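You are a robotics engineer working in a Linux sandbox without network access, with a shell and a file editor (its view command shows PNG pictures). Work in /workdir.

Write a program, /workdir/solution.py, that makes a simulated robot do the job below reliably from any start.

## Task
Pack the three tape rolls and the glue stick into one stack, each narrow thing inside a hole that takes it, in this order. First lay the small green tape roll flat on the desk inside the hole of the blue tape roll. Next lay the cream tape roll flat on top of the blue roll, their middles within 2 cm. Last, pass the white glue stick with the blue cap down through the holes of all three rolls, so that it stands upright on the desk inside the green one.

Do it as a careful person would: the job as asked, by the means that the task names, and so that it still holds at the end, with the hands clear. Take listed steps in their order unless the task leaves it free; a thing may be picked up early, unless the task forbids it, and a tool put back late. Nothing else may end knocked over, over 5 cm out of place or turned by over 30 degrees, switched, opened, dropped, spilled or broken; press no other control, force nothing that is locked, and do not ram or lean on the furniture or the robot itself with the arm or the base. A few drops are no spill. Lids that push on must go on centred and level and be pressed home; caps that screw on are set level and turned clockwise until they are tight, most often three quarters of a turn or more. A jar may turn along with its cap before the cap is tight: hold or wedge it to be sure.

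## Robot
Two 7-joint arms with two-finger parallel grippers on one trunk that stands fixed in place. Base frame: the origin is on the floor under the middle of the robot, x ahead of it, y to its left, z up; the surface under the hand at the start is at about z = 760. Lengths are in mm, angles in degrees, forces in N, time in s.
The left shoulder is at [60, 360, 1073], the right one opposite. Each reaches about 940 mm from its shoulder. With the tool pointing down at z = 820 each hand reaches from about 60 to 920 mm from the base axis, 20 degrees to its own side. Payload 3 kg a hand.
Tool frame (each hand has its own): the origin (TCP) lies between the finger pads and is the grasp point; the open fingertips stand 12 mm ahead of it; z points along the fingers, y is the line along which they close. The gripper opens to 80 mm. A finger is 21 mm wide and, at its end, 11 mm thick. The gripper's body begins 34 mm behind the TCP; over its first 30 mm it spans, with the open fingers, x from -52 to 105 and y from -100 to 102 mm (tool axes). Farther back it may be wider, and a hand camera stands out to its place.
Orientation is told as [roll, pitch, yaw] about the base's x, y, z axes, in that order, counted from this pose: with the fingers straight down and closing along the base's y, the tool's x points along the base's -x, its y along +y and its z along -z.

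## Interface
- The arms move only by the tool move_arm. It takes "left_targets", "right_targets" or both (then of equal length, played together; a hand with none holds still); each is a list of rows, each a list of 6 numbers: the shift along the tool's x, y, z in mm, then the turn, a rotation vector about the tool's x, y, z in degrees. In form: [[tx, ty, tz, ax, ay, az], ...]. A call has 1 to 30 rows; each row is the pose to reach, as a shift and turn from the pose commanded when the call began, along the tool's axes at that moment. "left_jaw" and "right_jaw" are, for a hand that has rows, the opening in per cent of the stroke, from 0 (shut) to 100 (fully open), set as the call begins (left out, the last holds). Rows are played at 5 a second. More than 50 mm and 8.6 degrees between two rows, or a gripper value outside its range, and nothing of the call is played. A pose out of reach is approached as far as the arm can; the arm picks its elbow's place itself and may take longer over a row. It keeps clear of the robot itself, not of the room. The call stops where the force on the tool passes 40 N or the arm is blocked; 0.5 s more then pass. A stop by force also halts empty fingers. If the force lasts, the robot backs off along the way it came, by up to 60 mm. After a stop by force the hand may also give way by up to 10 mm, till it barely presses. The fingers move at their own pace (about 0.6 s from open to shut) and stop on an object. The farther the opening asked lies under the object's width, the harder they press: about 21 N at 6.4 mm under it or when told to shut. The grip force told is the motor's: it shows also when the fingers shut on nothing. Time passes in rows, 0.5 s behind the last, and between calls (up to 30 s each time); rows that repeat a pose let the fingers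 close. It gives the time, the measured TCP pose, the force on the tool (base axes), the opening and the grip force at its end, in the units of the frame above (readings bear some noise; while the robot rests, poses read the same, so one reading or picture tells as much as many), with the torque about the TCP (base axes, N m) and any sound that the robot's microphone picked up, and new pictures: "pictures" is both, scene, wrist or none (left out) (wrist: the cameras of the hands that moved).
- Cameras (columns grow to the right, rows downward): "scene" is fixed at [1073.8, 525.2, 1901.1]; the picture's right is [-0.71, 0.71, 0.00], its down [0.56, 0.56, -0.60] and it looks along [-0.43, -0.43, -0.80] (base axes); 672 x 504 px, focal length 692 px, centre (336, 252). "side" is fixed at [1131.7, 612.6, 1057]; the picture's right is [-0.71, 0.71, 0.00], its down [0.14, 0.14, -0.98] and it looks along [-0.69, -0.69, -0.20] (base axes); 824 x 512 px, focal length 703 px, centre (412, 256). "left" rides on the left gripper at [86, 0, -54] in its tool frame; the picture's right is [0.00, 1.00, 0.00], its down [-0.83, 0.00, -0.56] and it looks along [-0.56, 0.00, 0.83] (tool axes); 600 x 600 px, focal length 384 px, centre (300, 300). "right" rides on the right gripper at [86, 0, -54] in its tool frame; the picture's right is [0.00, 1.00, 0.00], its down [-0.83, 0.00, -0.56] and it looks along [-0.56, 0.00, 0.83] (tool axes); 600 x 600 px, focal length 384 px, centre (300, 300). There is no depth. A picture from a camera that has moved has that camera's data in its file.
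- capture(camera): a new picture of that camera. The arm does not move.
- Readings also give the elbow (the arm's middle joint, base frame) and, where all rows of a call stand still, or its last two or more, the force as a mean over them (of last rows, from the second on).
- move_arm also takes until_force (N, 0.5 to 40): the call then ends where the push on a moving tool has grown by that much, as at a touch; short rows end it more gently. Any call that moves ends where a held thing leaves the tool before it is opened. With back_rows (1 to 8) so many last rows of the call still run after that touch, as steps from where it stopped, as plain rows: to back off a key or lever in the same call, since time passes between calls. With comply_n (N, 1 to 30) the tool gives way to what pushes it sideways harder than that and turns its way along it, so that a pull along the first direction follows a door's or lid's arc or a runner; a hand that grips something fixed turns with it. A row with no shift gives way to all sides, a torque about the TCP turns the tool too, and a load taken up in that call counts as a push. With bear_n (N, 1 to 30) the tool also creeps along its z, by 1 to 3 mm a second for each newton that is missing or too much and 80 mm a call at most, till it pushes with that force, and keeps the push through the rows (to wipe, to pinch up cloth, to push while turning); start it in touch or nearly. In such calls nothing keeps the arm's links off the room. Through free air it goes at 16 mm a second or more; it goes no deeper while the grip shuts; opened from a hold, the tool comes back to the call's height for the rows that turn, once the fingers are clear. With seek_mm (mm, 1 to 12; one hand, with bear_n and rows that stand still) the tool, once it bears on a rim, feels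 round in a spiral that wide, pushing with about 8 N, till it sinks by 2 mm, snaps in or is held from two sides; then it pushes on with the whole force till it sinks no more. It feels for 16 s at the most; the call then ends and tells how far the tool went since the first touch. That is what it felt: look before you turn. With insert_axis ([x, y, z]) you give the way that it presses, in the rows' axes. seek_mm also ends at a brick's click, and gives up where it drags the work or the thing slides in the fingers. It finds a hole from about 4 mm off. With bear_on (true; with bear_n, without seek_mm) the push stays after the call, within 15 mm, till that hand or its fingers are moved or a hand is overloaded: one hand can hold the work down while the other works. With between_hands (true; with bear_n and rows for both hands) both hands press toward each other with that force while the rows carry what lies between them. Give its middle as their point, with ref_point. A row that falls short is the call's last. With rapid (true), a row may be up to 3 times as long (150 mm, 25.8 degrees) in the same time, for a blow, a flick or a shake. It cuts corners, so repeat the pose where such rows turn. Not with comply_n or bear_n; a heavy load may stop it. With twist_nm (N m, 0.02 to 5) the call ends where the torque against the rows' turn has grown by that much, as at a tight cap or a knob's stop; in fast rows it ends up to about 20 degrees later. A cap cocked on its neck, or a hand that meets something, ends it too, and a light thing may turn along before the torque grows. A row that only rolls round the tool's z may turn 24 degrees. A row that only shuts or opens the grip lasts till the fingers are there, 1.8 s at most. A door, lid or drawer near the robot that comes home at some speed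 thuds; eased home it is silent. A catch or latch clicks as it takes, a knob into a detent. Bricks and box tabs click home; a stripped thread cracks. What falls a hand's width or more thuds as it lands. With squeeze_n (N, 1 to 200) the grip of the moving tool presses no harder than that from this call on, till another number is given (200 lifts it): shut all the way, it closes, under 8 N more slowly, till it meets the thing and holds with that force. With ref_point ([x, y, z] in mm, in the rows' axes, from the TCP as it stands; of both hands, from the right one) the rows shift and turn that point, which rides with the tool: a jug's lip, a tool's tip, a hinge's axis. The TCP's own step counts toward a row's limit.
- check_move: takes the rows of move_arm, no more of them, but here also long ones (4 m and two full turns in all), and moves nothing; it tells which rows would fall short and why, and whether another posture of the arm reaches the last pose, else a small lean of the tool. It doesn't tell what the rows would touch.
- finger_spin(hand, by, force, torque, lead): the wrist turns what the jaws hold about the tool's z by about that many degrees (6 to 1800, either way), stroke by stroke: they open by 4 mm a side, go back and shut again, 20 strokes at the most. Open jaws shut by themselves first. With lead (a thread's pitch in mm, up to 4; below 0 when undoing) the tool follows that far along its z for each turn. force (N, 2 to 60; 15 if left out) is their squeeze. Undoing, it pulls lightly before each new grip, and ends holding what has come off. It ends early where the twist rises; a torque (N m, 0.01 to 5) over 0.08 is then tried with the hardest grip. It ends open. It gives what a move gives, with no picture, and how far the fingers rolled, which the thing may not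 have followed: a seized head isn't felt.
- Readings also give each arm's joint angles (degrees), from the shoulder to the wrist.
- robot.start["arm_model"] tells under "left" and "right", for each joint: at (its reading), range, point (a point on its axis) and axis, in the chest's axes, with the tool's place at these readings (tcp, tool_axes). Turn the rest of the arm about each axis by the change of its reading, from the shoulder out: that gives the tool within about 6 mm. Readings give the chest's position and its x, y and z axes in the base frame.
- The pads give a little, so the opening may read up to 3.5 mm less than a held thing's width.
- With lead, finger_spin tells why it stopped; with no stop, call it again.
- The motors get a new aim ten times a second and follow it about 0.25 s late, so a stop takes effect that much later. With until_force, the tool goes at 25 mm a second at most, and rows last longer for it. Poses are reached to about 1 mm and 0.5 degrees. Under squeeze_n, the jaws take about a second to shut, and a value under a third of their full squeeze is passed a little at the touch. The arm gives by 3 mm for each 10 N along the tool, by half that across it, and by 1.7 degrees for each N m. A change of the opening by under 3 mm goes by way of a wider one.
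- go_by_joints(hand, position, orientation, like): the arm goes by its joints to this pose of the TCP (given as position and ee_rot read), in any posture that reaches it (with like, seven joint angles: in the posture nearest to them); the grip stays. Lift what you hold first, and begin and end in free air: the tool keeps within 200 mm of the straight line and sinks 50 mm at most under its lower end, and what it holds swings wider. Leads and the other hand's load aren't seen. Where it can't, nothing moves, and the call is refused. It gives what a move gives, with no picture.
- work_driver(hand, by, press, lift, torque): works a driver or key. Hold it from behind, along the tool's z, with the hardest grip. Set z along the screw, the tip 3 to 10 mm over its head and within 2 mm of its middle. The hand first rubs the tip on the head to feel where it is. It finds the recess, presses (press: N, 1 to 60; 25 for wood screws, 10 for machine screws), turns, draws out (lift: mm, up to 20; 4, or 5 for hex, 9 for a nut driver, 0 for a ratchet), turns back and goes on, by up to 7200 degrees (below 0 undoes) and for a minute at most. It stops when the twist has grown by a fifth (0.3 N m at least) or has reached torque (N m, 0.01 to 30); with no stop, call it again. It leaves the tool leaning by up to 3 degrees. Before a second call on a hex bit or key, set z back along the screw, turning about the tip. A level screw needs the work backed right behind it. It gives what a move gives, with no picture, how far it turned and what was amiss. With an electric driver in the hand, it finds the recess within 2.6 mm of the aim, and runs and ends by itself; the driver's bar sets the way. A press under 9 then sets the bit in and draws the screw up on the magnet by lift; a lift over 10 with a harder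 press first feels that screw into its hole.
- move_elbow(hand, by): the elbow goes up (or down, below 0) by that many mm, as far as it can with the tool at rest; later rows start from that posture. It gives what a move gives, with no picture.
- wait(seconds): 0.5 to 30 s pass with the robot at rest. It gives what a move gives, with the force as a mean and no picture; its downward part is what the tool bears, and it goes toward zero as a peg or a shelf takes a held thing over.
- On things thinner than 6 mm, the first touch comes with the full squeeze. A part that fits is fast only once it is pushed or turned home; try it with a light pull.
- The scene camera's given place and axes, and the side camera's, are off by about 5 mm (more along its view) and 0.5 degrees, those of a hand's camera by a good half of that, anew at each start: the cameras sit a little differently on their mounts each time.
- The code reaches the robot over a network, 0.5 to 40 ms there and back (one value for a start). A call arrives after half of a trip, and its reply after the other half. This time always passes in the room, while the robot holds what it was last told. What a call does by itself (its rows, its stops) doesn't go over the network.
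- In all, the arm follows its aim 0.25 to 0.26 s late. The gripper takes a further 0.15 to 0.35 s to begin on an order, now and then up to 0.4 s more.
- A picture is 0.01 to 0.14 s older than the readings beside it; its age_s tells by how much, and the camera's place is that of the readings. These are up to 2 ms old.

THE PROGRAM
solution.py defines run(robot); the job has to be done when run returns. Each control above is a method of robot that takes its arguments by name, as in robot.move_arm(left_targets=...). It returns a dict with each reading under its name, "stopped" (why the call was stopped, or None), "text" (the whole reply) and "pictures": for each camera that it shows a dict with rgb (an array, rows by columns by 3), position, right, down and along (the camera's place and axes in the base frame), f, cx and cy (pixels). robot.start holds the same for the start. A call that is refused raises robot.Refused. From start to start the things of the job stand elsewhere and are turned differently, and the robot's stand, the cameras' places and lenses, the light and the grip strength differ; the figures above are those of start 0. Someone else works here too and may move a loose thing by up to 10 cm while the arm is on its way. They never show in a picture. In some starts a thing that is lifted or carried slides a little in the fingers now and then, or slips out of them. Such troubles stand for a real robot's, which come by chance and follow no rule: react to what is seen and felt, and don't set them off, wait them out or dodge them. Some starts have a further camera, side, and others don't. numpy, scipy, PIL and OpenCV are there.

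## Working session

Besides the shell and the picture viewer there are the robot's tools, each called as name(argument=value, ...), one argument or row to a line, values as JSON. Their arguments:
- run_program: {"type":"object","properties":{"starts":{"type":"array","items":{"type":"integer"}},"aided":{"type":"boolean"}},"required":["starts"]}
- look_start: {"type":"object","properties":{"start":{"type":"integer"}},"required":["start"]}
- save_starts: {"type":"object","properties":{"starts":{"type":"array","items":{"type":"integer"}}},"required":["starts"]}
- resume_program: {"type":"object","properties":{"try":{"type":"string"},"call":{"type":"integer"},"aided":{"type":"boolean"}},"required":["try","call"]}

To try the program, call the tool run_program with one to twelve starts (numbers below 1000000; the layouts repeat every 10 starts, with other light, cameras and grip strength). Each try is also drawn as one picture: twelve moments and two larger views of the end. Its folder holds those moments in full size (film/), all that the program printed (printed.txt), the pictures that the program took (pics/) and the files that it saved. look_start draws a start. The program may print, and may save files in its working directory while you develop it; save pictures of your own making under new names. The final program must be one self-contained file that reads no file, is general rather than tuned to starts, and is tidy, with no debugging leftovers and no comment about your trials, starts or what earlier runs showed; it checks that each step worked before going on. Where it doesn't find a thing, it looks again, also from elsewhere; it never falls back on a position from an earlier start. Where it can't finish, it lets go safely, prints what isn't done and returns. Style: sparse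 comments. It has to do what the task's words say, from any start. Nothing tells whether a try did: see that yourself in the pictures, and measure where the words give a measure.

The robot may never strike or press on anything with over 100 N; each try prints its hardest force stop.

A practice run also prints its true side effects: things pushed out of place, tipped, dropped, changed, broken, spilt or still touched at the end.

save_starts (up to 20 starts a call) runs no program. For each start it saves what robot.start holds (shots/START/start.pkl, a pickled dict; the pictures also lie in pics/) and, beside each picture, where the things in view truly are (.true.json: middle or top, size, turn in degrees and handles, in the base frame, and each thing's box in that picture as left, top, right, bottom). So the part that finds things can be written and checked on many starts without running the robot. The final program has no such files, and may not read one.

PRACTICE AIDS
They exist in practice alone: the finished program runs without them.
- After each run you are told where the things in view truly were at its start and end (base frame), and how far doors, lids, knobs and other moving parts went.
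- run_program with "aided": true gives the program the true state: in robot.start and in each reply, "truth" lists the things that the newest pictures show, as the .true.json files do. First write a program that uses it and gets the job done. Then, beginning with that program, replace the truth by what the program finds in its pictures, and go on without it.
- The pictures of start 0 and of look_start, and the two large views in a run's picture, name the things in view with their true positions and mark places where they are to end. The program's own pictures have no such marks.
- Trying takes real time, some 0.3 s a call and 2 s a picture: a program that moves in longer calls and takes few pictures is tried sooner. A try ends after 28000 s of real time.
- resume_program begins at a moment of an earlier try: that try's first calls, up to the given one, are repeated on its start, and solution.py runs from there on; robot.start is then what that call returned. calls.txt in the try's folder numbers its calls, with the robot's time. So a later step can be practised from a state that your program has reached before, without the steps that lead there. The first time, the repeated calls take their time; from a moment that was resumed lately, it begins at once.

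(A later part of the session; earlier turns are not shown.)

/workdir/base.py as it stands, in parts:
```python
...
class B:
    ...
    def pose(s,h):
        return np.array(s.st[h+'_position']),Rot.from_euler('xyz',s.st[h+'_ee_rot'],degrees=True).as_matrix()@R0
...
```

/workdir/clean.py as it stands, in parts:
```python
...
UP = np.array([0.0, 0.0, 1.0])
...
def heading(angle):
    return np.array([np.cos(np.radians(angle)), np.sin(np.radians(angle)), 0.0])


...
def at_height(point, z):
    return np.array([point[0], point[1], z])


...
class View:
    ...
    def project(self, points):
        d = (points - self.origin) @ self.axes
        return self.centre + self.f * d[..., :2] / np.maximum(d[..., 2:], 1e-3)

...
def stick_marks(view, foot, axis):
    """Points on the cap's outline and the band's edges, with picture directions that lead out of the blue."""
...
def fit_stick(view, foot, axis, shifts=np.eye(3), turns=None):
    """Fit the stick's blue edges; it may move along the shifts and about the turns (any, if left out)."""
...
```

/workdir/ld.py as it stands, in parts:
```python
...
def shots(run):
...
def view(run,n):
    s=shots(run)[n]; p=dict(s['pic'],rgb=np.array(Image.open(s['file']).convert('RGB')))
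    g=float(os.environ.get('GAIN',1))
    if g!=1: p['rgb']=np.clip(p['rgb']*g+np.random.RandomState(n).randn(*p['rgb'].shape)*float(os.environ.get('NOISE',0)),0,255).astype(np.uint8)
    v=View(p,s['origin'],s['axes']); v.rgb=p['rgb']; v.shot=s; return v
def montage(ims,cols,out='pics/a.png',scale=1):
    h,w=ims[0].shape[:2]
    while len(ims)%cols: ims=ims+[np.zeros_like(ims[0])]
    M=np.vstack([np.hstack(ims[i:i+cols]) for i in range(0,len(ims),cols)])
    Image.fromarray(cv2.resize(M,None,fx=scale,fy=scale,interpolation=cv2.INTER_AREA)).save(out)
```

```bash
cd /workdir && sed -n 1,420p p_job.py
```

```text
ORDER = ("green", "cream", "stick")
SEAT = {"green": "blue", "cream": "blue", "stick": "green"}
LABEL = {"blue": "blue roll", "green": "green roll", "cream": "cream roll", "stick": "glue stick"}
UNDONE = {
    "green": "the green roll isn't known to lie on the desk inside the blue one",
    "cream": "the cream roll isn't known to lie on the blue one",
    "stick": "the glue stick isn't known to stand on the desk inside the green roll",
}
# Finger gaps. The green roll is held by spreading the fingers in its hole, as none fits beside it in the blue one.
LOOSE = {"green": 0.0, "cream": 40.0, "stick": 52.0}
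TIGHT = {"green": 10.4, "cream": 0.0, "stick": 0.0}
HOLDING = {"green": (5.0, 9.8), "cream": (11.0, 26.0), "stick": (17.0, 29.0)}
HOVER = {"green": 80.0, "cream": 90.0, "stick": 60.0}
CLUTTER = DESK + 35

# yaw and pitch turn the hand about the thing's axis and about the closing line; side picks a roll's wall.
Grip = namedtuple("Grip", "yaw pitch side")
# The hand's yaw as it sets a thing down; flat lays the stick on its side.
Setting = namedtuple("Setting", "yaw flat")


class Stuck(Exception):
    """There is no way on."""


def grip_stance(name, pose, grip):
    axes = spin(lean_to(pose.axis)) @ spin(UP * grip.yaw) @ spin([0, grip.pitch, 0]) @ TOOL_DOWN
    if name == "stick":
        point = pose.point + (76 if grip.pitch else 70) * pose.axis
    elif name == "green":
        point = pose.point - 2 * pose.axis
    else:
        point = pose.point - 8 * pose.axis + grip.side * axes[:, 1] * (ROLLS[name].outer + ROLLS[name].hole) / 2
    low = (point + finger_points(LOOSE[name]) @ axes.T)[:, 2].min()
    return stance_of(point + UP * np.clip(DESK + 3 - low, 0, 8), axes, grip.yaw)


def place_stance(name, hold, support, setting):
    """The stance that rests the held thing on the support point."""
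    stance = upright(support, setting.yaw)
    axis = frame(stance) @ hold.axis
    stance = stance._replace(lean=lean_to(heading(bearing(axis)) if setting.flat else UP, axis))
    pose = to_base(stance, hold)
    middle = pose.point + setting.flat * pose.axis * STICK_LENGTH / 2
    return shifted(stance, support - at_height(middle, lowest(name, pose)))


class Job:
    def __init__(self, robot):
        self.robot = robot
        self.hands = [Hand(robot, side) for side in ("left", "right")]
        self.known = {}
        self.doubtful = set(LABEL)
        self.bad_grips = {name: [] for name in ORDER}
        self.set_aside = {}
        self.placings = Counter()

    def obstacles(self, skip=None):
        return np.concatenate([np.zeros((0, 5))] + [columns(n, p) for n, p in self.known.items() if n != skip])

    def safe_height(self):
        return self.obstacles()[:, 3].max(initial=DESK + STICK_LENGTH) + 40

    def seat(self, name):
        return at_height(self.known[SEAT[name]].point, DESK + (ROLLS["blue"].height if name == "cream" else 0))

    def in_place(self, name):
        if name not in self.known or SEAT[name] not in self.known:
            return False
        pose, seat = self.known[name], self.seat(name)
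        limit = {"green": 11, "cream": 8 if self.placings[name] < 2 else 15, "stick": 9}[name]
        return apart(pose.point, seat) < limit and abs(lowest(name, pose) - seat[2]) < 5 and tilt(pose.axis) < 5

    def pending(self):
        return [name for name in ORDER if not self.in_place(name)]

    def blue_is_covered(self):
        """Whether the cream roll lies high around the green one, and so on the blue one."""
        green, cream = self.known.get("green"), self.known.get("cream")
        return bool(green and cream and apart(green.point, cream.point) < 25 and lowest("green", green) < DESK + 5
                    and abs(lowest("cream", cream) - DESK - ROLLS["blue"].height) < 3)

    # Moving

    def travel(self, hand, goal, jaw=None):
        """Go to the goal over everything on the way; a load is carried no higher than that needs."""
        self.make_way(hand)
        step, turn = hand.pace()
        line = [hand.aim] + between(hand.aim, goal, step - 2, 2 * turn - 1)
        things, heights = self.obstacles(hand.load), []
        for stance in line:
            points = np.concatenate([BODY, finger_points(hand.gap)]) @ frame(stance).T
            parts, floor = np.column_stack([points, np.zeros(len(points))]), self.safe_height() - 12
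            if hand.load:
                load = columns(hand.load, to_base(stance._replace(point=np.zeros(3)), hand.hold))
                parts, floor = np.concatenate([parts, load[:, [0, 1, 2, 4]]]), CLUTTER + 10
            near = cdist(parts[:, :2] + stance.point[:2], things[:, :2]) < parts[:, 3:] + things[:, 4] + 30
            over = (things[:, 3] + 28 - parts[:, 2:3])[near]
            heights.append(over.max(initial=floor - parts[:, 2].min()))
        steps = np.arange(len(line))
        heights = (np.array(heights) - 20 * np.abs(steps[:, None] - steps)).max(1)
        hand.follow([lifted_to(s, max(z, s.point[2])) for s, z in zip(line, heights)], jaw)

    def make_way(self, hand):
        for other in self.hands:
            if other is not hand:
                self.park(other)

    def park(self, hand):
        home = upright([440, 470 * hand.sign, 990], 0)
        if apart(hand.aim.point, home.point) > 30:
            hand.follow([lifted_to(hand.aim, max(hand.aim.point[2], self.safe_height() + 30)), home])

    def nearest_hand(self, point):
        """The hand for a look at the point; one that is already out is preferred."""
        return min(self.hands, key=lambda h: apart(h.shoulder, point) + 130 * (h.aim.point[0] < 460))

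    # Looking

    def look_at(self, hand, point, turn=0.0, height=960.0):
        yaw = np.clip(bearing(point - hand.shoulder), -30, 30) + turn
        self.travel(hand, upright(hand.within_reach(at_height(point - 20 * heading(yaw), height)), yaw))
        return hand.look()

    def note(self, name, pose):
        self.known[name] = pose
        self.doubtful.discard(name)

    def sight(self, view, name):
        """Look for a thing near where it was last seen, and note where it is."""
        last = self.known[name]
        pose = find(view, name, around(last.point, 170), last)
        if pose:
            self.note(name, pose)
        return pose

    def expect(self, view, name, shift=np.inf, turn=np.inf):
        """Measure a thing again; it must be seen, and no farther than that from where it was."""
        last = self.known[name]
        pose = self.sight(view, name)
        if not pose:
            self.doubtful.add(name)
            raise Trouble(f"the {LABEL[name]} isn't seen where it was")
        if differ(pose, last, shift, turn):
            raise Trouble(f"the {LABEL[name]} isn't where it was")
        return pose

    def glance(self, view, skip):
        """Note the other things that have clearly moved."""
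        for name, last in list(self.known.items()):
            if name not in skip:
                area = around(last.point, 170)
                pose = find_standing(view, area) if name == "stick" else find_roll(view, name, area)
                if pose and pose.quality > 0.8 and differ(pose, last, 12, 15):
                    self.known[name] = pose

    def survey(self):
        for hand in self.hands:
            hand.follow([upright([570, 190 if hand.sign > 0 else -360, 1030], 0)], 80)
        views = [hand.look() for hand in self.hands]
        for name in LABEL:
            pose = best(find_standing(v) if name == "stick" else find_roll(v, name) for v in views)
            if pose and pose.quality > 0.6:
                self.note(name, pose)

    def search(self, name):
        """Look near the last place, then where the scene camera suggests, then over the whole desk."""
        def viewpoints():
            if name in self.known:
                yield from ((self.known[name].point, turn, z) for turn, z in ((0, 960), (60, 990), (-60, 990)))
            hint = find(View(self.robot.capture(camera="scene")["pictures"]["scene"]), name)
            if hint:
                yield from ((hint.point, turn, 980) for turn in (0, 60))
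            for turn, y in product((0, 50), (280, 60, -200, -480)):
                yield np.array([650.0, y, DESK]), turn, 1030

        for point, turn, height in viewpoints():
            view = self.look_at(self.nearest_hand(point), point, turn, height)
            pose = find(view, name, around(point, 250), self.known.get(name))
            if pose and pose.quality > 0.5:
                self.note(name, pose)
                self.glance(view, [name])
                return
        raise Stuck(f"the {LABEL[name]} wasn't found")

    def find_all(self):
        for name in ("green", "cream", "blue", "stick"):
            if name == "blue" and self.blue_is_covered():
                if not self.in_place("green"):
                    self.known[name] = Pose(at_height(self.known["green"].point, DESK + ROLLS[name].height), UP, 0)
                self.doubtful.discard(name)
            if name in self.doubtful:
                self.search(name)

    def calibrate(self, hand):
        """Find how the hand's camera sits, from views of one roll at several yaws."""
        name = min(("blue", "green"), key=lambda n: max(apart(hand.shoulder, self.known[n].point), 740))
        level, sightings = DESK + ROLLS[name].height, []
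        for turn, rise in ((0, 70), (55, 10), (-55, 10), (0, 0), (25, 30), (-25, 30)):
            point = self.known[name].point
            view = self.look_at(hand, point, turn, self.safe_height() + rise)
            pose = find_roll(view, name, around(point, 170), raw=True)
            if pose and pose.quality > 0.6 and tilt(pose.axis) < 1:
                self.known[name] = onto_level(view, pose, level)
                if apart(self.known[name].point, point) > 20:
                    sightings = []
                sightings.append((hand.now, pose.point))
            if len(sightings) >= 4:
                hand.calibrate(sightings, level)
                break
        if not hand.calibrated:
            self.doubtful.add(name)
            raise Trouble(f"the views of the {LABEL[name]} don't agree")

    def check_hold(self, hand):
        """Make sure that the load is still held, and measure how it sits in the fingers; gives the view."""
        view, name = hand.look(), hand.load
        pose = find_held(view, name, to_base(hand.now, hand.hold), hand.now.point, frame(hand.now)[:, 1])
        if not (HOLDING[name][0] < hand.gap < HOLDING[name][1] or name == "green" and pose):
            raise Trouble(f"the {LABEL[name]} isn't in the fingers")
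        if pose:
            hand.hold = to_tool(hand.now, pose)
        self.known[name] = to_base(hand.now, hand.hold)
        return view

    def stack_stayed(self, view, name):
        """Whether the stack under the load is still where it was last seen."""
        if name == "cream":
            return outline_stayed(view, "blue", self.known["blue"])
        top = "blue" if name == "green" else "cream"
        pose = fit_roll(view, top, self.known[top].point, least=0.3)
        return bool(pose) and apart(pose.point, self.known[top].point) < 4

    # Planning

    def cost(self, hand, name, stance):
        """How awkward a stance is; infinite where it is out of reach or too near something."""
        low, high = hand.yaw_range(stance.point)
        lean, reach = np.linalg.norm(stance.lean), hand.spare_reach(stance)
        if reach < 2 or lean > 58 or not low < stance.yaw < high:
            return np.inf
        things = self.obstacles(name)
        body, fingers = clearance(stance, BODY, things), clearance(stance, finger_points(LOOSE[name]), things)
        if body < 7 or fingers < 2:
            return np.inf
        x, _, z = (stance.point + BODY @ frame(stance).T).T
        ahead = 0.3 * max(0, x.max() - 780) + 2 * (x[z < CLUTTER].max(initial=720) - 720)
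        return (4 * max(0, 24 - body) + 5 * max(0, 5 - fingers) + max(0, 25 - reach)
                + 2 * lean + 0.15 * abs(stance.yaw) + ahead)

    def grips(self, hand, name):
        pose, options = self.known[name], []
        slant = tilt(pose.axis)
        base = bearing(pose.axis) if slant > 8 else 0
        pitches = (0, -4, -8) if name != "stick" else (0, -15, -30) if slant < 8 else range(-92, 93, 4)
        for grip in map(Grip._make, product(hand.yaws(pose.point, base), pitches, (1, -1) if name == "cream" else (0,))):
            if name == "stick" and slant > 50 and abs(np.sin(np.radians(grip.yaw - base))) > 0.1:
                continue
            stance = grip_stance(name, pose, grip)
            cost = self.cost(hand, name, stance) + 2.1 * abs(grip.pitch) + 0.1 * abs(stance.point[1] * grip.side)
            cost += sum(40 for bad in self.bad_grips[name] if abs(bad.yaw - grip.yaw) < 40 and bad.side == grip.side)
            if cost < np.inf:
                options.append((cost, grip))
        return sorted(options)

    def best_setting(self, hand, name, hold, spot, near):
        """The cost and the way of setting the thing down at the spot, or else in its seat."""
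        support, options = self.seat(name) if spot is None else spot, [(np.inf, None)]
        may_lie = name == "stick" and spot is not None
        for setting in map(Setting._make, product(hand.yaws(support, near), {False, may_lie})):
            stance = place_stance(name, hold, support, setting)
            cost = self.cost(hand, name, stance) + 0.2 * abs(setting.yaw - near)
            if setting.flat:  # with its cap this way, the same hand can stand it up
                cost += 300 + angle_between(frame(stance) @ hold.axis, heading(-120 * hand.sign))
            options.append((cost, setting))
        return min(options, key=lambda option: option[0])

    def plan(self, name, spot):
        """The hand and grip that best bring the thing to the spot, or else to its seat."""
        pose, plans = self.known[name], []
        for hand in self.hands:
            for cost, grip in [g for g in self.grips(hand, name) if spot is not None or not g[1].pitch][:24]:
                stance = grip_stance(name, pose, grip)
                hold = to_tool(stance, pose)
                more, setting = self.best_setting(hand, name, hold, spot, stance.yaw)
                if more < np.inf:
                    end = place_stance(name, hold, self.seat(name) if spot is None else spot, setting)
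                    plans.append((cost + more + 0.02 * apart(hand.aim.point, stance.point), hand, grip, stance, end))
        for _, hand, grip, stance, end in sorted(plans, key=lambda plan: plan[0])[:16]:
            self.make_way(hand)
            over = [lifted_to(s, self.safe_height()) for s in (stance, end)]
            if hand.can_follow([over[0], stance, *over, end]):
                return hand, grip
        return None

    def free_spot(self, hand, name):
        """A bare place on the desk, clear of the other things, that both arms reach."""
        middle = np.array([640.0, 0.0, DESK])
        points, room = bare_desk(self.look_at(hand, middle, 0, 900 if hand.load else 1020), around(middle, 220))
        points, room = points.reshape(-1, 3), room.ravel() - (ROLLS[name].outer if name in ROLLS else 35)
        things = self.obstacles(name)
        gap = (cdist(points[:, :2], things[:, :2]) - things[:, 4]).min(1)
        reach = np.max([np.linalg.norm((points - h.shoulder)[:, :2], axis=1) for h in self.hands], axis=0)
        score = np.minimum(room, 45) + 0.4 * np.minimum(gap, 130) - np.maximum(reach - 730, 0)
        score -= 0.02 * np.linalg.norm(points - self.known[name].point, axis=1)
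        score[(room < 5) | (gap < 45) | (reach > 785)] = -np.inf
        if score.max() == -np.inf:
            raise Trouble("no bare place on the desk was seen")
        return points[score.argmax()]

    # Handling

    def pick(self, hand, name, grip):
        def hover(stance):
            if name == "stick" and tilt(self.known[name].axis) > 40:
                return shifted(stance, UP * 45)
            return shifted(stance, -frame(stance)[:, 2] * (52 if name == "stick" else 32))

        slack = 3.5 if tilt(self.known[name].axis) < 1 else 6.5
        above = hover(grip_stance(name, self.known[name], grip))
        self.travel(hand, lifted_to(above, max(above.point[2] + 20, self.safe_height())), LOOSE[name])
        view = hand.look()
        self.glance(view, [name])
        stance = grip_stance(name, self.expect(view, name, 14, 12), grip)
        if self.cost(hand, name, stance) == np.inf:
            raise Trouble(f"the way to the {LABEL[name]} isn't clear")
        hand.follow([hover(stance)])
        hand.settle(hover(stance))
        stance = grip_stance(name, self.expect(hand.look(), name, slack, 10), grip)
        back, goal = hand.aim, shifted(hand.aim, stance.point - hand.now.point)
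        self.doubtful.add(name)
        if hand.feel(goal) > 4 and hand.feel(goal, 2.5) > 4:
            self.bad_grips[name].append(grip)
            hand.follow([back])
            raise Trouble(f"the fingers met something above the {LABEL[name]}")
        hand.set_gap(TIGHT[name])
        if not HOLDING[name][0] < hand.gap < HOLDING[name][1]:
            hand.set_gap(LOOSE[name])
            hand.follow([back])
            raise Trouble(f"the fingers didn't get hold of the {LABEL[name]}")
        hand.load, hand.hold = name, to_tool(hand.now, self.known[name])
        self.check_hold(hand)
        axis = self.known[name].axis
        hand.follow([shifted(hand.aim, 25 * (axis if tilt(axis) < 50 else UP))])

    def place(self, hand, spot=None):
        """Set the load down at the spot, or else in its seat."""
        name, misses = hand.load, 0
        for attempt in range(8):
            support = self.seat(name) if spot is None else spot
            cost, setting = self.best_setting(hand, name, hand.hold, spot, hand.aim.yaw)
            if cost == np.inf:
                raise Trouble(f"the {LABEL[name]} can't be brought to its place with this hand")
            self.travel(hand, shifted(place_stance(name, hand.hold, support, setting), UP * HOVER[name]))
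            hold = hand.hold
            view = self.check_hold(hand)
            if spot is None:
                self.review_stack(view, name)
                if apart(self.seat(name), support) > 8:
                    continue
                support = self.seat(name)
            if differ(hand.hold, hold, np.inf, 5):
                continue
            rim = self.known[SEAT[name]].point[2] if spot is None else DESK
            stance = place_stance(name, hand.hold, at_height(support, rim + 14), setting)
            hand.follow([lifted_to(stance, hand.aim.point[2])])
            hand.feel(stance, 5)
            view = self.check_hold(hand)
            if spot is None and attempt < 5 and not self.stack_stayed(view, name):
                continue
            if self.touch_down(hand, support, setting) or misses == 2:
                self.let_go(hand)
                return
            misses += 1
            hand.follow([shifted(hand.aim, UP * 30)])
        raise Trouble(f"the {LABEL[name]} didn't go down into its place")

    def review_stack(self, view, name):
        """Measure the stack under the load; the steps before this one must still be done."""
        self.glance(view, [name])
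        for other in ORDER[:ORDER.index(name)]:
            if other != SEAT[name]:
                self.sight(view, other)
        self.expect(view, SEAT[name])
        if self.pending()[0] != name:
            raise Trouble(f"the {LABEL[self.pending()[0]]} is out of its place")

    def touch_down(self, hand, support, setting):
        """Lower the load till it bears on something; tells whether that is the support."""
        name = hand.load
        stance = place_stance(name, hand.hold, support, setting)
        hand.settle(lifted_to(stance, hand.now.point[2]))
        goal = shifted(hand.aim, UP * (stance.point[2] - 10 - hand.now.point[2]))
        left = hand.feel(goal, 3)
        if left > 16:
            left = hand.feel(goal, 2)
        if 0 < left <= 16:
            return True
        self.check_hold(hand)
        return abs(lowest(name, self.known[name]) - support[2]) < 6

    def let_go(self, hand):
        name, seat = hand.load, hand.aim
        self.known[name] = to_base(hand.now, hand.hold)
        hand.set_gap(LOOSE[name])
        hand.load = None
        self.doubtful.add(name)
        if name == "green":  # it may cling to a finger
            for twist in (20, -20, 40):
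                hand.follow([shifted(seat, UP * 18)])
                pose = fit_roll(hand.look(), name, self.known[name].point)
                if pose and pose.point[2] < self.known[name].point[2] + 5:
                    break
                hand.feel(seat)
                hand.follow([hand.aim._replace(yaw=seat.yaw + twist), hand.aim])
        hand.follow([shifted(seat, -frame(seat)[:, 2] * 45)])
        hand.follow([lifted_to(hand.aim, max(hand.aim.point[2], self.safe_height() + 15))])
        view = hand.look()
```

```bash
cd /workdir && sed -n 420,520p p_job.py; echo ------; cat p_dev.py; echo ------; cat scen.py; echo -----; cat fake.py; echo ----; cat ld.py; echo; cat lg.py; ls runs
```

```text
        view = hand.look()
        self.sight(view, name)
        self.glance(view, [name])

    def recover(self, hand):
        """Set down a load that can't go on to its place, or note that it is lost, and lift the hand."""
        name = hand.load
        if name:
            try:
                self.check_hold(hand)
            except Trouble:
                self.known[name] = Pose(at_height(hand.now.point, DESK), UP, 0)
                self.doubtful.add(name)
                if apart(self.known["stick"].point, hand.now.point) < 200:
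                    self.doubtful.add("stick")
                hand.load = None
            else:
                self.place(hand, self.free_spot(hand, name))
        if hand.aim.point[2] < self.safe_height():
            hand.follow([lifted_to(hand.aim, self.safe_height())])

    def bring(self, name):
        """Bring a thing to its seat; failing that, move it or else the stick to a bare place."""
        stick = self.known["stick"]
        blocked = name != "stick" and min(apart(c, self.known["blue"].point) for c in columns("stick", stick)) < 72
        plan = not blocked and self.plan(name, None)
        if plan:
            self.pick(plan[0], name, plan[1])
            self.place(plan[0])
            self.placings[name] += 1
            return
        for thing in ["stick"] if blocked or name == "stick" else [name, "stick"]:
            pose = self.known[thing]
            if thing in self.set_aside and tilt(pose.axis) < 5 and apart(pose.point, self.set_aside[thing]) < 15:
                continue
            spot = self.free_spot(self.nearest_hand(pose.point), thing)
            plan = self.plan(thing, spot)
            if plan:
                self.pick(plan[0], thing, plan[1])
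                self.place(plan[0], spot)
                self.set_aside[thing] = spot
                return
        self.doubtful.add(name)
        raise Trouble(f"no way to bring the {LABEL[name]} to its place was found")

    def inspect(self):
        """Look at the finished stack once more."""
        point = self.known["blue"].point + 20 * heading(0)
        view = self.look_at(self.nearest_hand(point), point, 0, self.safe_height() + 50)
        self.sight(view, "green")
        self.expect(view, "cream")
        self.expect(view, "stick")
        return not self.pending()

    def work(self):
        self.survey()
        troubles = Counter()
        for _ in range(50):
            try:
                for hand in self.hands:
                    self.recover(hand)
                self.find_all()
                for hand in self.hands[::-1]:
                    if not hand.calibrated:
                        self.calibrate(hand)
                if self.pending():
                    self.bring(self.pending()[0])
                elif self.inspect():
                    return
            except Trouble as trouble:
                troubles[str(trouble)] += 1
                if troubles[str(trouble)] > 8:
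                    raise
                print(f"Trying again: {trouble}.")
        raise Stuck("too many steps failed")

    def withdraw(self):
        """Lower anything still held onto what is under it, let go, and take the hands away."""
        for hand in self.hands:
            try:
                if hand.load:
                    hand.feel(lifted_to(hand.aim, DESK + 15))
                    self.let_go(hand)
                self.park(hand)
            except (Trouble, self.robot.Refused) as trouble:
                print(f"While withdrawing: {trouble}.")


def run(robot):
    job = Job(robot)
    try:
        job.work()
    except (Stuck, Trouble, robot.Refused) as reason:
        undone = [UNDONE[name] for name in ORDER if name in job.pending() or name in job.doubtful]
        print(f"Not finished, as {reason}: {'; '.join(undone) or 'the stack was not confirmed'}.")
    else:
        print("Done: the rolls are stacked and the glue stick stands inside them.")
    job.withdraw()
------


import pickle as _pickle, time as _time, traceback as _tb
_run = run
_LOG = []
_SHOTS = []
_STATE = {}


def _log(*a):
    _LOG.append(" ".join(str(x) for x in a))


def _fmt(p):
    return "None" if p is None else f"{np.round(p.point, 1).tolist()} tilt {tilt(p.axis):.1f} brg {bearing(p.axis):.0f} q {p.quality:.2f}"


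def _truth(name):
    out = []
    for t in _STATE.get("truth", []):
        n = {"insulating tape": "green", "glue stick": "stick", "masking tape": "mask"}.get(t["name"])
        if n == name or n == "mask" and name in ("blue", "cream"):
            out.append(f"{t['centre']} tilt {t['tilt']} z {t['foot_top_z']}")
    return " TRUE " + " ; ".join(out) if out else ""


class _Proxy:
    def __init__(self, robot):
        self._r, self.start, self.Refused, self.n = robot, robot.start, robot.Refused, 0

    def __getattr__(self, k):
        f = getattr(self._r, k)

        def call(**kw):
            r = f(**kw)
            self.n += 1
            if "truth" in r:
                _STATE["truth"] = r["truth"]
            if k == "move_arm":
                h = "left" if "left_targets" in kw else "right"
                _STATE["t"] = r["t"]
                _log(f"  #{self.n} t {r['t']} {h} rows {len(kw[h + '_targets'])}", r[h + "_position"], r[h + "_ee_rot"], "gap", r[h + "_finger_gap"],
                     {a: b for a, b in kw.items() if "targets" not in a} or "", (r["stopped"] or "")[:70])
            elif k == "check_move":
                _log(f"  #{self.n} check", r["text"][:150])
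            return r
        return call


def _wrap(cls, name, after):
    f = getattr(cls, name)

    def g(self, *a, **k):
        r = f(self, *a, **k)
        after(self, r, *a, **k)
        return r
    setattr(cls, name, g)


def _announce(cls, name):
    f = getattr(cls, name)

    def g(self, *a, **k):
        _log(name.upper(), *[x.side if isinstance(x, Hand) else np.round(x, 1) if isinstance(x, np.ndarray) else x for x in a])
        try:
            return f(self, *a, **k)
        except Trouble as e:
            _log("!!", name, e)
            raise
    setattr(cls, name, g)


_wrap(Job, "sight", lambda s, r, v, n, *a: _log("    sight", n, _fmt(r), _truth(n)))
_wrap(Job, "check_hold", lambda s, r, h: _log("    hold", h.load, np.round(h.hold.point, 1), np.round(h.hold.axis, 3), _fmt(s.known[h.load]), _truth(h.load)))
_wrap(Job, "survey", lambda s, r: [_log("    survey", n, _fmt(p), _truth(n)) for n, p in s.known.items()])
_wrap(Job, "search", lambda s, r, n, *a: _log("    found", n, _fmt(s.known[n]), _truth(n)))
_wrap(Job, "stack_stayed", lambda s, r, *a: r or _log("    stayed ->", r))
_wrap(Job, "touch_down", lambda s, r, *a: r or _log("    touch ->", r))
_wrap(Job, "free_spot", lambda s, r, *a: _log("    spot ->", r))
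_ls = least_squares
_wrap(Hand, "calibrate", lambda s, r, sg, lv: _log("    mount", s.calibrated, np.round(s.mount[0], 2), [np.round(p, 1).tolist() for _, p in sg]))
_wrap(Hand, "view_of", lambda s, r, p, st: _SHOTS.append(dict(n=s.robot.n, side=s.side, pic=p, origin=r.origin, axes=r.axes, load=s.load, now=tuple(st), truth=_STATE.get("truth"), cal=s.calibrated)))
for _n in ("pick", "place", "search", "calibrate", "free_spot", "inspect", "let_go", "bring"):
    _announce(Job, _n)


def run(robot):
    _LOG.clear(); _SHOTS.clear(); _STATE.clear()
    _STATE["truth"] = robot.start.get("truth", [])
    t0 = _time.process_time()
    try:
        proxy = _Proxy(robot)
        globals().get("_scenario", lambda r: None)(proxy)
        _run(proxy)
    except Exception:
        print(_tb.format_exc()[-900:])
    finally:
        _log("cpu", _time.process_time() - t0)
        open("log.txt", "w").write("\n".join(_LOG))
        for s in _SHOTS:
            s["pic"] = {k: v for k, v in s["pic"].items() if k != "rgb"}
        _pickle.dump(_SHOTS, open("shots.pkl", "wb"))
------

_place0 = Job.place


def _place(self, hand, spot=None):
    todo = _STATE.setdefault("todo", dict(KIND))
    rng = _STATE.setdefault("rng", np.random.RandomState(int(abs(self.robot.start["pictures"]["scene"]["position"][0]) * 10) + SEED))
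    name = hand.load
    if spot is None and name in todo:
        lo, hi, rise, lean = todo.pop(name)
        for _ in range(200):
            p = self.seat(name) + heading(rng.uniform(0, 360)) * rng.uniform(lo, hi)
            if 610 < p[0] < 720 and apart(p, hand.shoulder) < 760 or hi < 100 and apart(p, hand.shoulder) < 785:
                break
        st = place_stance(name, hand.hold, p, Setting(hand.aim.yaw, False))
        st = shifted(st, UP * rise)._replace(lean=heading(rng.uniform(0, 360)) * lean)
        _log("SCENARIO", name, np.round(p - self.seat(name)))
        self.travel(hand, shifted(st, UP * 20))
        hand.follow([st])
        hand.set_gap(LOOSE[name] if name == "green" else 70)
        hand.follow([shifted(st, UP * 50)])
        raise Trouble("scenario drop of " + name)
    return _place0(self, hand, spot)


Job.place = _place
-----
import pickle,numpy as np
from clean import *
class R:
    class Refused(Exception): pass
    start=pickle.load(open('shots/2/start.pkl','rb'))
def job(stack,foot,brg):
    j=Job(R()); j.known={'blue':Pose(at_height(stack,785),UP,1),'cream':Pose(at_height(stack,810),UP,1),'green':Pose(at_height(stack,779),UP,1),'stick':Pose(at_height(foot,772.4),heading(brg),1)}
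    return j
----
import pickle,glob,os,numpy as np,cv2
from PIL import Image
from p_vision import *
_c={}
def shots(run):
    if run not in _c:
        S=pickle.load(open(f'runs/{run}/shots.pkl','rb'))
        files={side:sorted(f for f in glob.glob(f'runs/{run}/pics/*_{side}.png')) for side in('left','right')}
        import json
        meta={f:json.load(open(f[:-4]+'.json')) for s in files for f in files[s]}
        for s in S:
            c=[f for f in files[s['side']] if np.allclose(meta[f]['position'],s['pic']['position'],atol=0.06) and int(os.path.basename(f)[:3])>0]
            s['file']=min(c,key=lambda f:abs(int(os.path.basename(f).split('_')[0])-s['n'])) if c else None
        _c[run]={s['n']:s for s in S}
    return _c[run]
def view(run,n):
    s=shots(run)[n]; p=dict(s['pic'],rgb=np.array(Image.open(s['file']).convert('RGB')))
    g=float(os.environ.get('GAIN',1))
    if g!=1: p['rgb']=np.clip(p['rgb']*g+np.random.RandomState(n).randn(*p['rgb'].shape)*float(os.environ.get('NOISE',0)),0,255).astype(np.uint8)
    v=View(p,s['origin'],s['axes']); v.rgb=p['rgb']; v.shot=s; return v
def montage(ims,cols,out='pics/a.png',scale=1):
    h,w=ims[0].shape[:2]
    while len(ims)%cols: ims=ims+[np.zeros_like(ims[0])]
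    M=np.vstack([np.hstack(ims[i:i+cols]) for i in range(0,len(ims),cols)])
    Image.fromarray(cv2.resize(M,None,fx=scale,fy=scale,interpolation=cv2.INTER_AREA)).save(out)

import sys,re
# compact log: lg.py dir [from to] ; -m shows moves
a=[x for x in sys.argv[1:] if x[0]!='-']; moves='-m' in sys.argv
lo,hi=(int(a[1]),int(a[2])) if len(a)>2 else (0,10**9)
n=0
for l in open(a[0]+'/log.txt'):
    l=l.rstrip(); m=re.match(r'  #(\d+)',l)
    if m: n=int(m[1])
    if not lo<=n<=hi: continue
    if m and not moves and 'stopped' not in l and 'short' not in l: continue
    if m and "'pictures'" in l and '-p' not in sys.argv: continue
    l=l.replace('np.int64','').replace('np.float64','').replace('.0,',',').replace('.0]',']').replace(', ',' ').replace('the force on the tool changed by as muc','touch').replace("{'until_force': 4}",'uf').replace(' tilt 0.0 brg 0','').replace(' tilt 0 z',' z')
    l=re.sub(r' +',' ',l); l=re.sub(r' \((left|right) hand\)','',l)
    print(('' if m else f'{n}:')+l[:210])
002_start0
003_start0
006_start0
006_start1
006_start2
006_start3
006_start4
006_start5
007_start0
008_start1
008_start2
008_start3
008_start4
008_start5
009_start4
009_start6
009_start7
009_start8
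009_start9
010_start10
010_start11
010_start12
010_start13
010_start15
010_start16
```

```bash
cd /workdir && python3 lg.py runs/010_start12 | sed -n '/SCENARIO/,$p' | grep -v "sight cream\|sight blue" | cut -c1-170 | head -60; python3 - <<'E'
from ld import *
for r in ['010_start10','010_start11','010_start12','010_start13','010_start15','010_start16']:
    S=shots(r)
    print(r,[(n,s['load']) for n,s in S.items() if s['truth'] and any(t['name']=='glue stick' and t['tilt']>60 for t in s['truth'])])
E
```

```text
80:SCENARIO stick [ 27. 210. 0.]
84:!! bring scenario drop of stick
85:SEARCH stick
87: found stick [672 126 772.4] tilt 90.0 brg -27 q 0.59 TRUE [716 103 773] tilt 90 z [757 788]
87:BRING stick
87:FREE_SPOT left stick
89: spot -> [624. 56. 760.]
90:PICK left stick Grip(yaw=(-27.457849104001184) pitch=-92 side=0)
92: sight stick [672 125.9 772.4] tilt 90.0 brg -28 q 0.66 TRUE [716 103 773] tilt 90 z [757 788]
95: sight stick [672.2 125.9 772.4] tilt 90.0 brg -28 q 0.58 TRUE [716 103 773] tilt 90 z [757 788]
98: hold stick [74.9 -1.3 1.1] [-1. 0.015 0.015] [672.4 125.5 771.3] tilt 89.0 brg -27 q 0.72 TRUE [716 104 772] tilt 90 z [757 788]
99:PLACE left [624. 56. 760.]
101: hold stick [75. -1.2 1.1] [-1. 0.014 0.017] [622 104.2 851.3] tilt 90.2 brg -87 q 0.59 TRUE [625 55 851] tilt 91 z [835 868]
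104: hold stick [75.2 -1.1 0.8] [-1. 0.012 0.018] [622.8 104.2 786.7] tilt 90.2 brg -87 q 0.73 TRUE [625 55 787] tilt 91 z [771 803]
 #106 t 181.5 left rows 9 [625.9 28.6 775.3] [0.2 -0.9 -87.8] gap 23.6 uf stopped in row 7: touchh
106:LET_GO left
110: sight stick [609.7 104.1 772.4] tilt 90.0 brg -87 q 0.67 TRUE [612 54 773] tilt 90 z [757 788]
110:BRING stick
110:FREE_SPOT left stick
112: spot -> [ 567. -166. 760.]
112:!! bring no way to bring the glue stick to its place was found
112:SEARCH stick
114: found stick [610.9 103.7 772.4] tilt 90.0 brg -88 q 0.69 TRUE [612 54 773] tilt 90 z [757 788]
114:BRING stick
114:FREE_SPOT left stick
116: spot -> [ 567. -166. 760.]
116:!! bring no way to bring the glue stick to its place was found
116:SEARCH stick
118: found stick [610.3 103.9 772.4] tilt 90.0 brg -88 q 0.67 TRUE [612 54 773] tilt 90 z [757 788]
118:BRING stick
118:FREE_SPOT left stick
120: spot -> [ 564. -169. 760.]
120:!! bring no way to bring the glue stick to its place was found
120:SEARCH stick
122: found stick [610 103.7 772.4] tilt 90.0 brg -87 q 0.70 TRUE [612 54 773] tilt 90 z [757 788]
122:BRING stick
122:FREE_SPOT left stick
124: spot -> [ 567. -166. 760.]
124:!! bring no way to bring the glue stick to its place was found
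124:SEARCH stick
126: found stick [610.5 104.1 772.4] tilt 90.0 brg -88 q 0.66 TRUE [612 54 773] tilt 90 z [757 788]
126:BRING stick
126:FREE_SPOT left stick
128: spot -> [ 567. -166. 760.]
128:!! bring no way to bring the glue stick to its place was found
128:SEARCH stick
130: found stick [610.4 103.8 772.4] tilt 90.0 brg -88 q 0.68 TRUE [612 54 773] tilt 90 z [757 788]
130:BRING stick
130:FREE_SPOT left stick
132: spot -> [ 567. -166. 760.]
132:!! bring no way to bring the glue stick to its place was found
132:SEARCH stick
134: found stick [610.5 103.8 772.4] tilt 90.0 brg -88 q 0.68 TRUE [612 54 773] tilt 90 z [757 788]
134:BRING stick
134:FREE_SPOT left stick
136: spot -> [ 567. -166. 760.]
136:!! bring no way to bring the glue stick to its place was found
136:SEARCH stick
138: found stick [610.1 103.6 772.4] tilt 90.0 brg -87 q 0.67 TRUE [612 54 773] tilt 90 z [757 788]
138:BRING stick
010_start10 [(104, 'stick'), (106, None), (108, None), (111, None), (117, None), (120, 'stick'), (144, 'stick'), (147, None), (149, None), (152, None), (156, None), (159, 'stick')]
010_start11 [(89, 'stick'), (91, None), (93, None), (96, None), (102, None), (105, 'stick'), (108, 'stick'), (111, 'stick'), (117, None), (119, None), (122, None), (125, None), (128, 'stick'), (131, 'stick'), (134, 'stick'), (139, None), (141, None), (144, None), (148, None), (151, 'stick')]
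010_start12 [(85, 'stick'), (87, None), (89, None), (92, None), (95, None), (98, 'stick'), (101, 'stick'), (104, 'stick'), (110, None), (112, None), (114, None), (116, None), (118, None), (120, None), (122, None), (124, None), (126, None), (128, None), (130, None), (132, None), (134, None), (136, None), (138, None), (140, None), (142, None), (144, None)]
010_start13 [(101, 'stick'), (103, None), (105, None), (108, None), (114, None), (117, 'stick'), (121, 'stick'), (124, 'stick'), (133, None), (135, None), (138, None), (144, None), (147, 'stick')]
010_start15 []
010_start16 [(92, 'stick'), (94, None), (96, None), (99, None), (104, None), (107, 'stick')]
```

```bash
cd /workdir && cat > t9.py <<'E'
from ld import *
import sys
def overlay(v,pose,half=130,scale=3):
    c=v.project(pose.point+50*pose.axis).astype(int)
    im=cv2.copyMakeBorder(v.rgb,half,half,half,half,cv2.BORDER_CONSTANT)[c[1]:c[1]+2*half,c[0]:c[0]+2*half]
    im=cv2.resize(im,None,fx=scale,fy=scale,interpolation=cv2.INTER_CUBIC).copy()
    pts,n=stick_marks(v,pose.point,pose.axis)
    for p in (v.project(pts)-c+half)*scale: cv2.circle(im,tuple(np.round(p).astype(int).tolist()),2,(255,0,0),-1)
    return im
if __name__=='__main__':
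    ims=[]
    for r,n,f,b in [('010_start12',87,(672,126),-27),('010_start12',95,(672,126),-27),('010_start12',110,(610,104),-87),('010_start12',92,(672,126),-27)]:
        v=view(r,n)
        p=fit_stick(v,at_height(f,772.4),heading(b),np.eye(3)[:2],UP); q=fit_stick(v,at_height(f,772.4),heading(b))
        print(n,p,q)
        ims.append(overlay(v,p,130,2))
    montage(ims,2)
E
python3 t9.py
```

```text
87 Pose(point=array([672.15943623, 126.03189345, 772.4       ]), axis=array([ 0.88684925, -0.46205888,  0.        ]), quality=np.float64(0.6)) Pose(point=array([683.19698721, 121.93678464, 748.79218123]), axis=array([ 0.86960443, -0.47019516,  0.15068057]), quality=np.float64(0.7777777777777778))
95 Pose(point=array([672.21194317, 125.86847076, 772.4       ]), axis=array([ 0.88392046, -0.46763728,  0.        ]), quality=np.float64(0.5666666666666667)) Pose(point=array([673.54499769, 125.17077772, 768.7234127 ]), axis=array([ 0.88302337, -0.46683615,  0.04830879]), quality=np.float64(0.7444444444444445))
110 Pose(point=array([609.63972728, 104.12683373, 772.4       ]), axis=array([ 0.04399977, -0.99903154,  0.        ]), quality=np.float64(0.6666666666666666)) Pose(point=array([609.14315188, 101.48866045, 762.52661502]), axis=array([ 0.05050972, -0.99298753,  0.10688562]), quality=np.float64(0.8111111111111111))
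92 Pose(point=array([672.09007986, 126.05382528, 772.4       ]), axis=array([ 0.88386938, -0.46773381,  0.        ]), quality=np.float64(0.6444444444444445)) Pose(point=array([675.65110653, 124.01655763, 757.17186182]), axis=array([ 0.8728155 , -0.46262061,  0.15548398]), quality=np.float64(0.7666666666666667))
```

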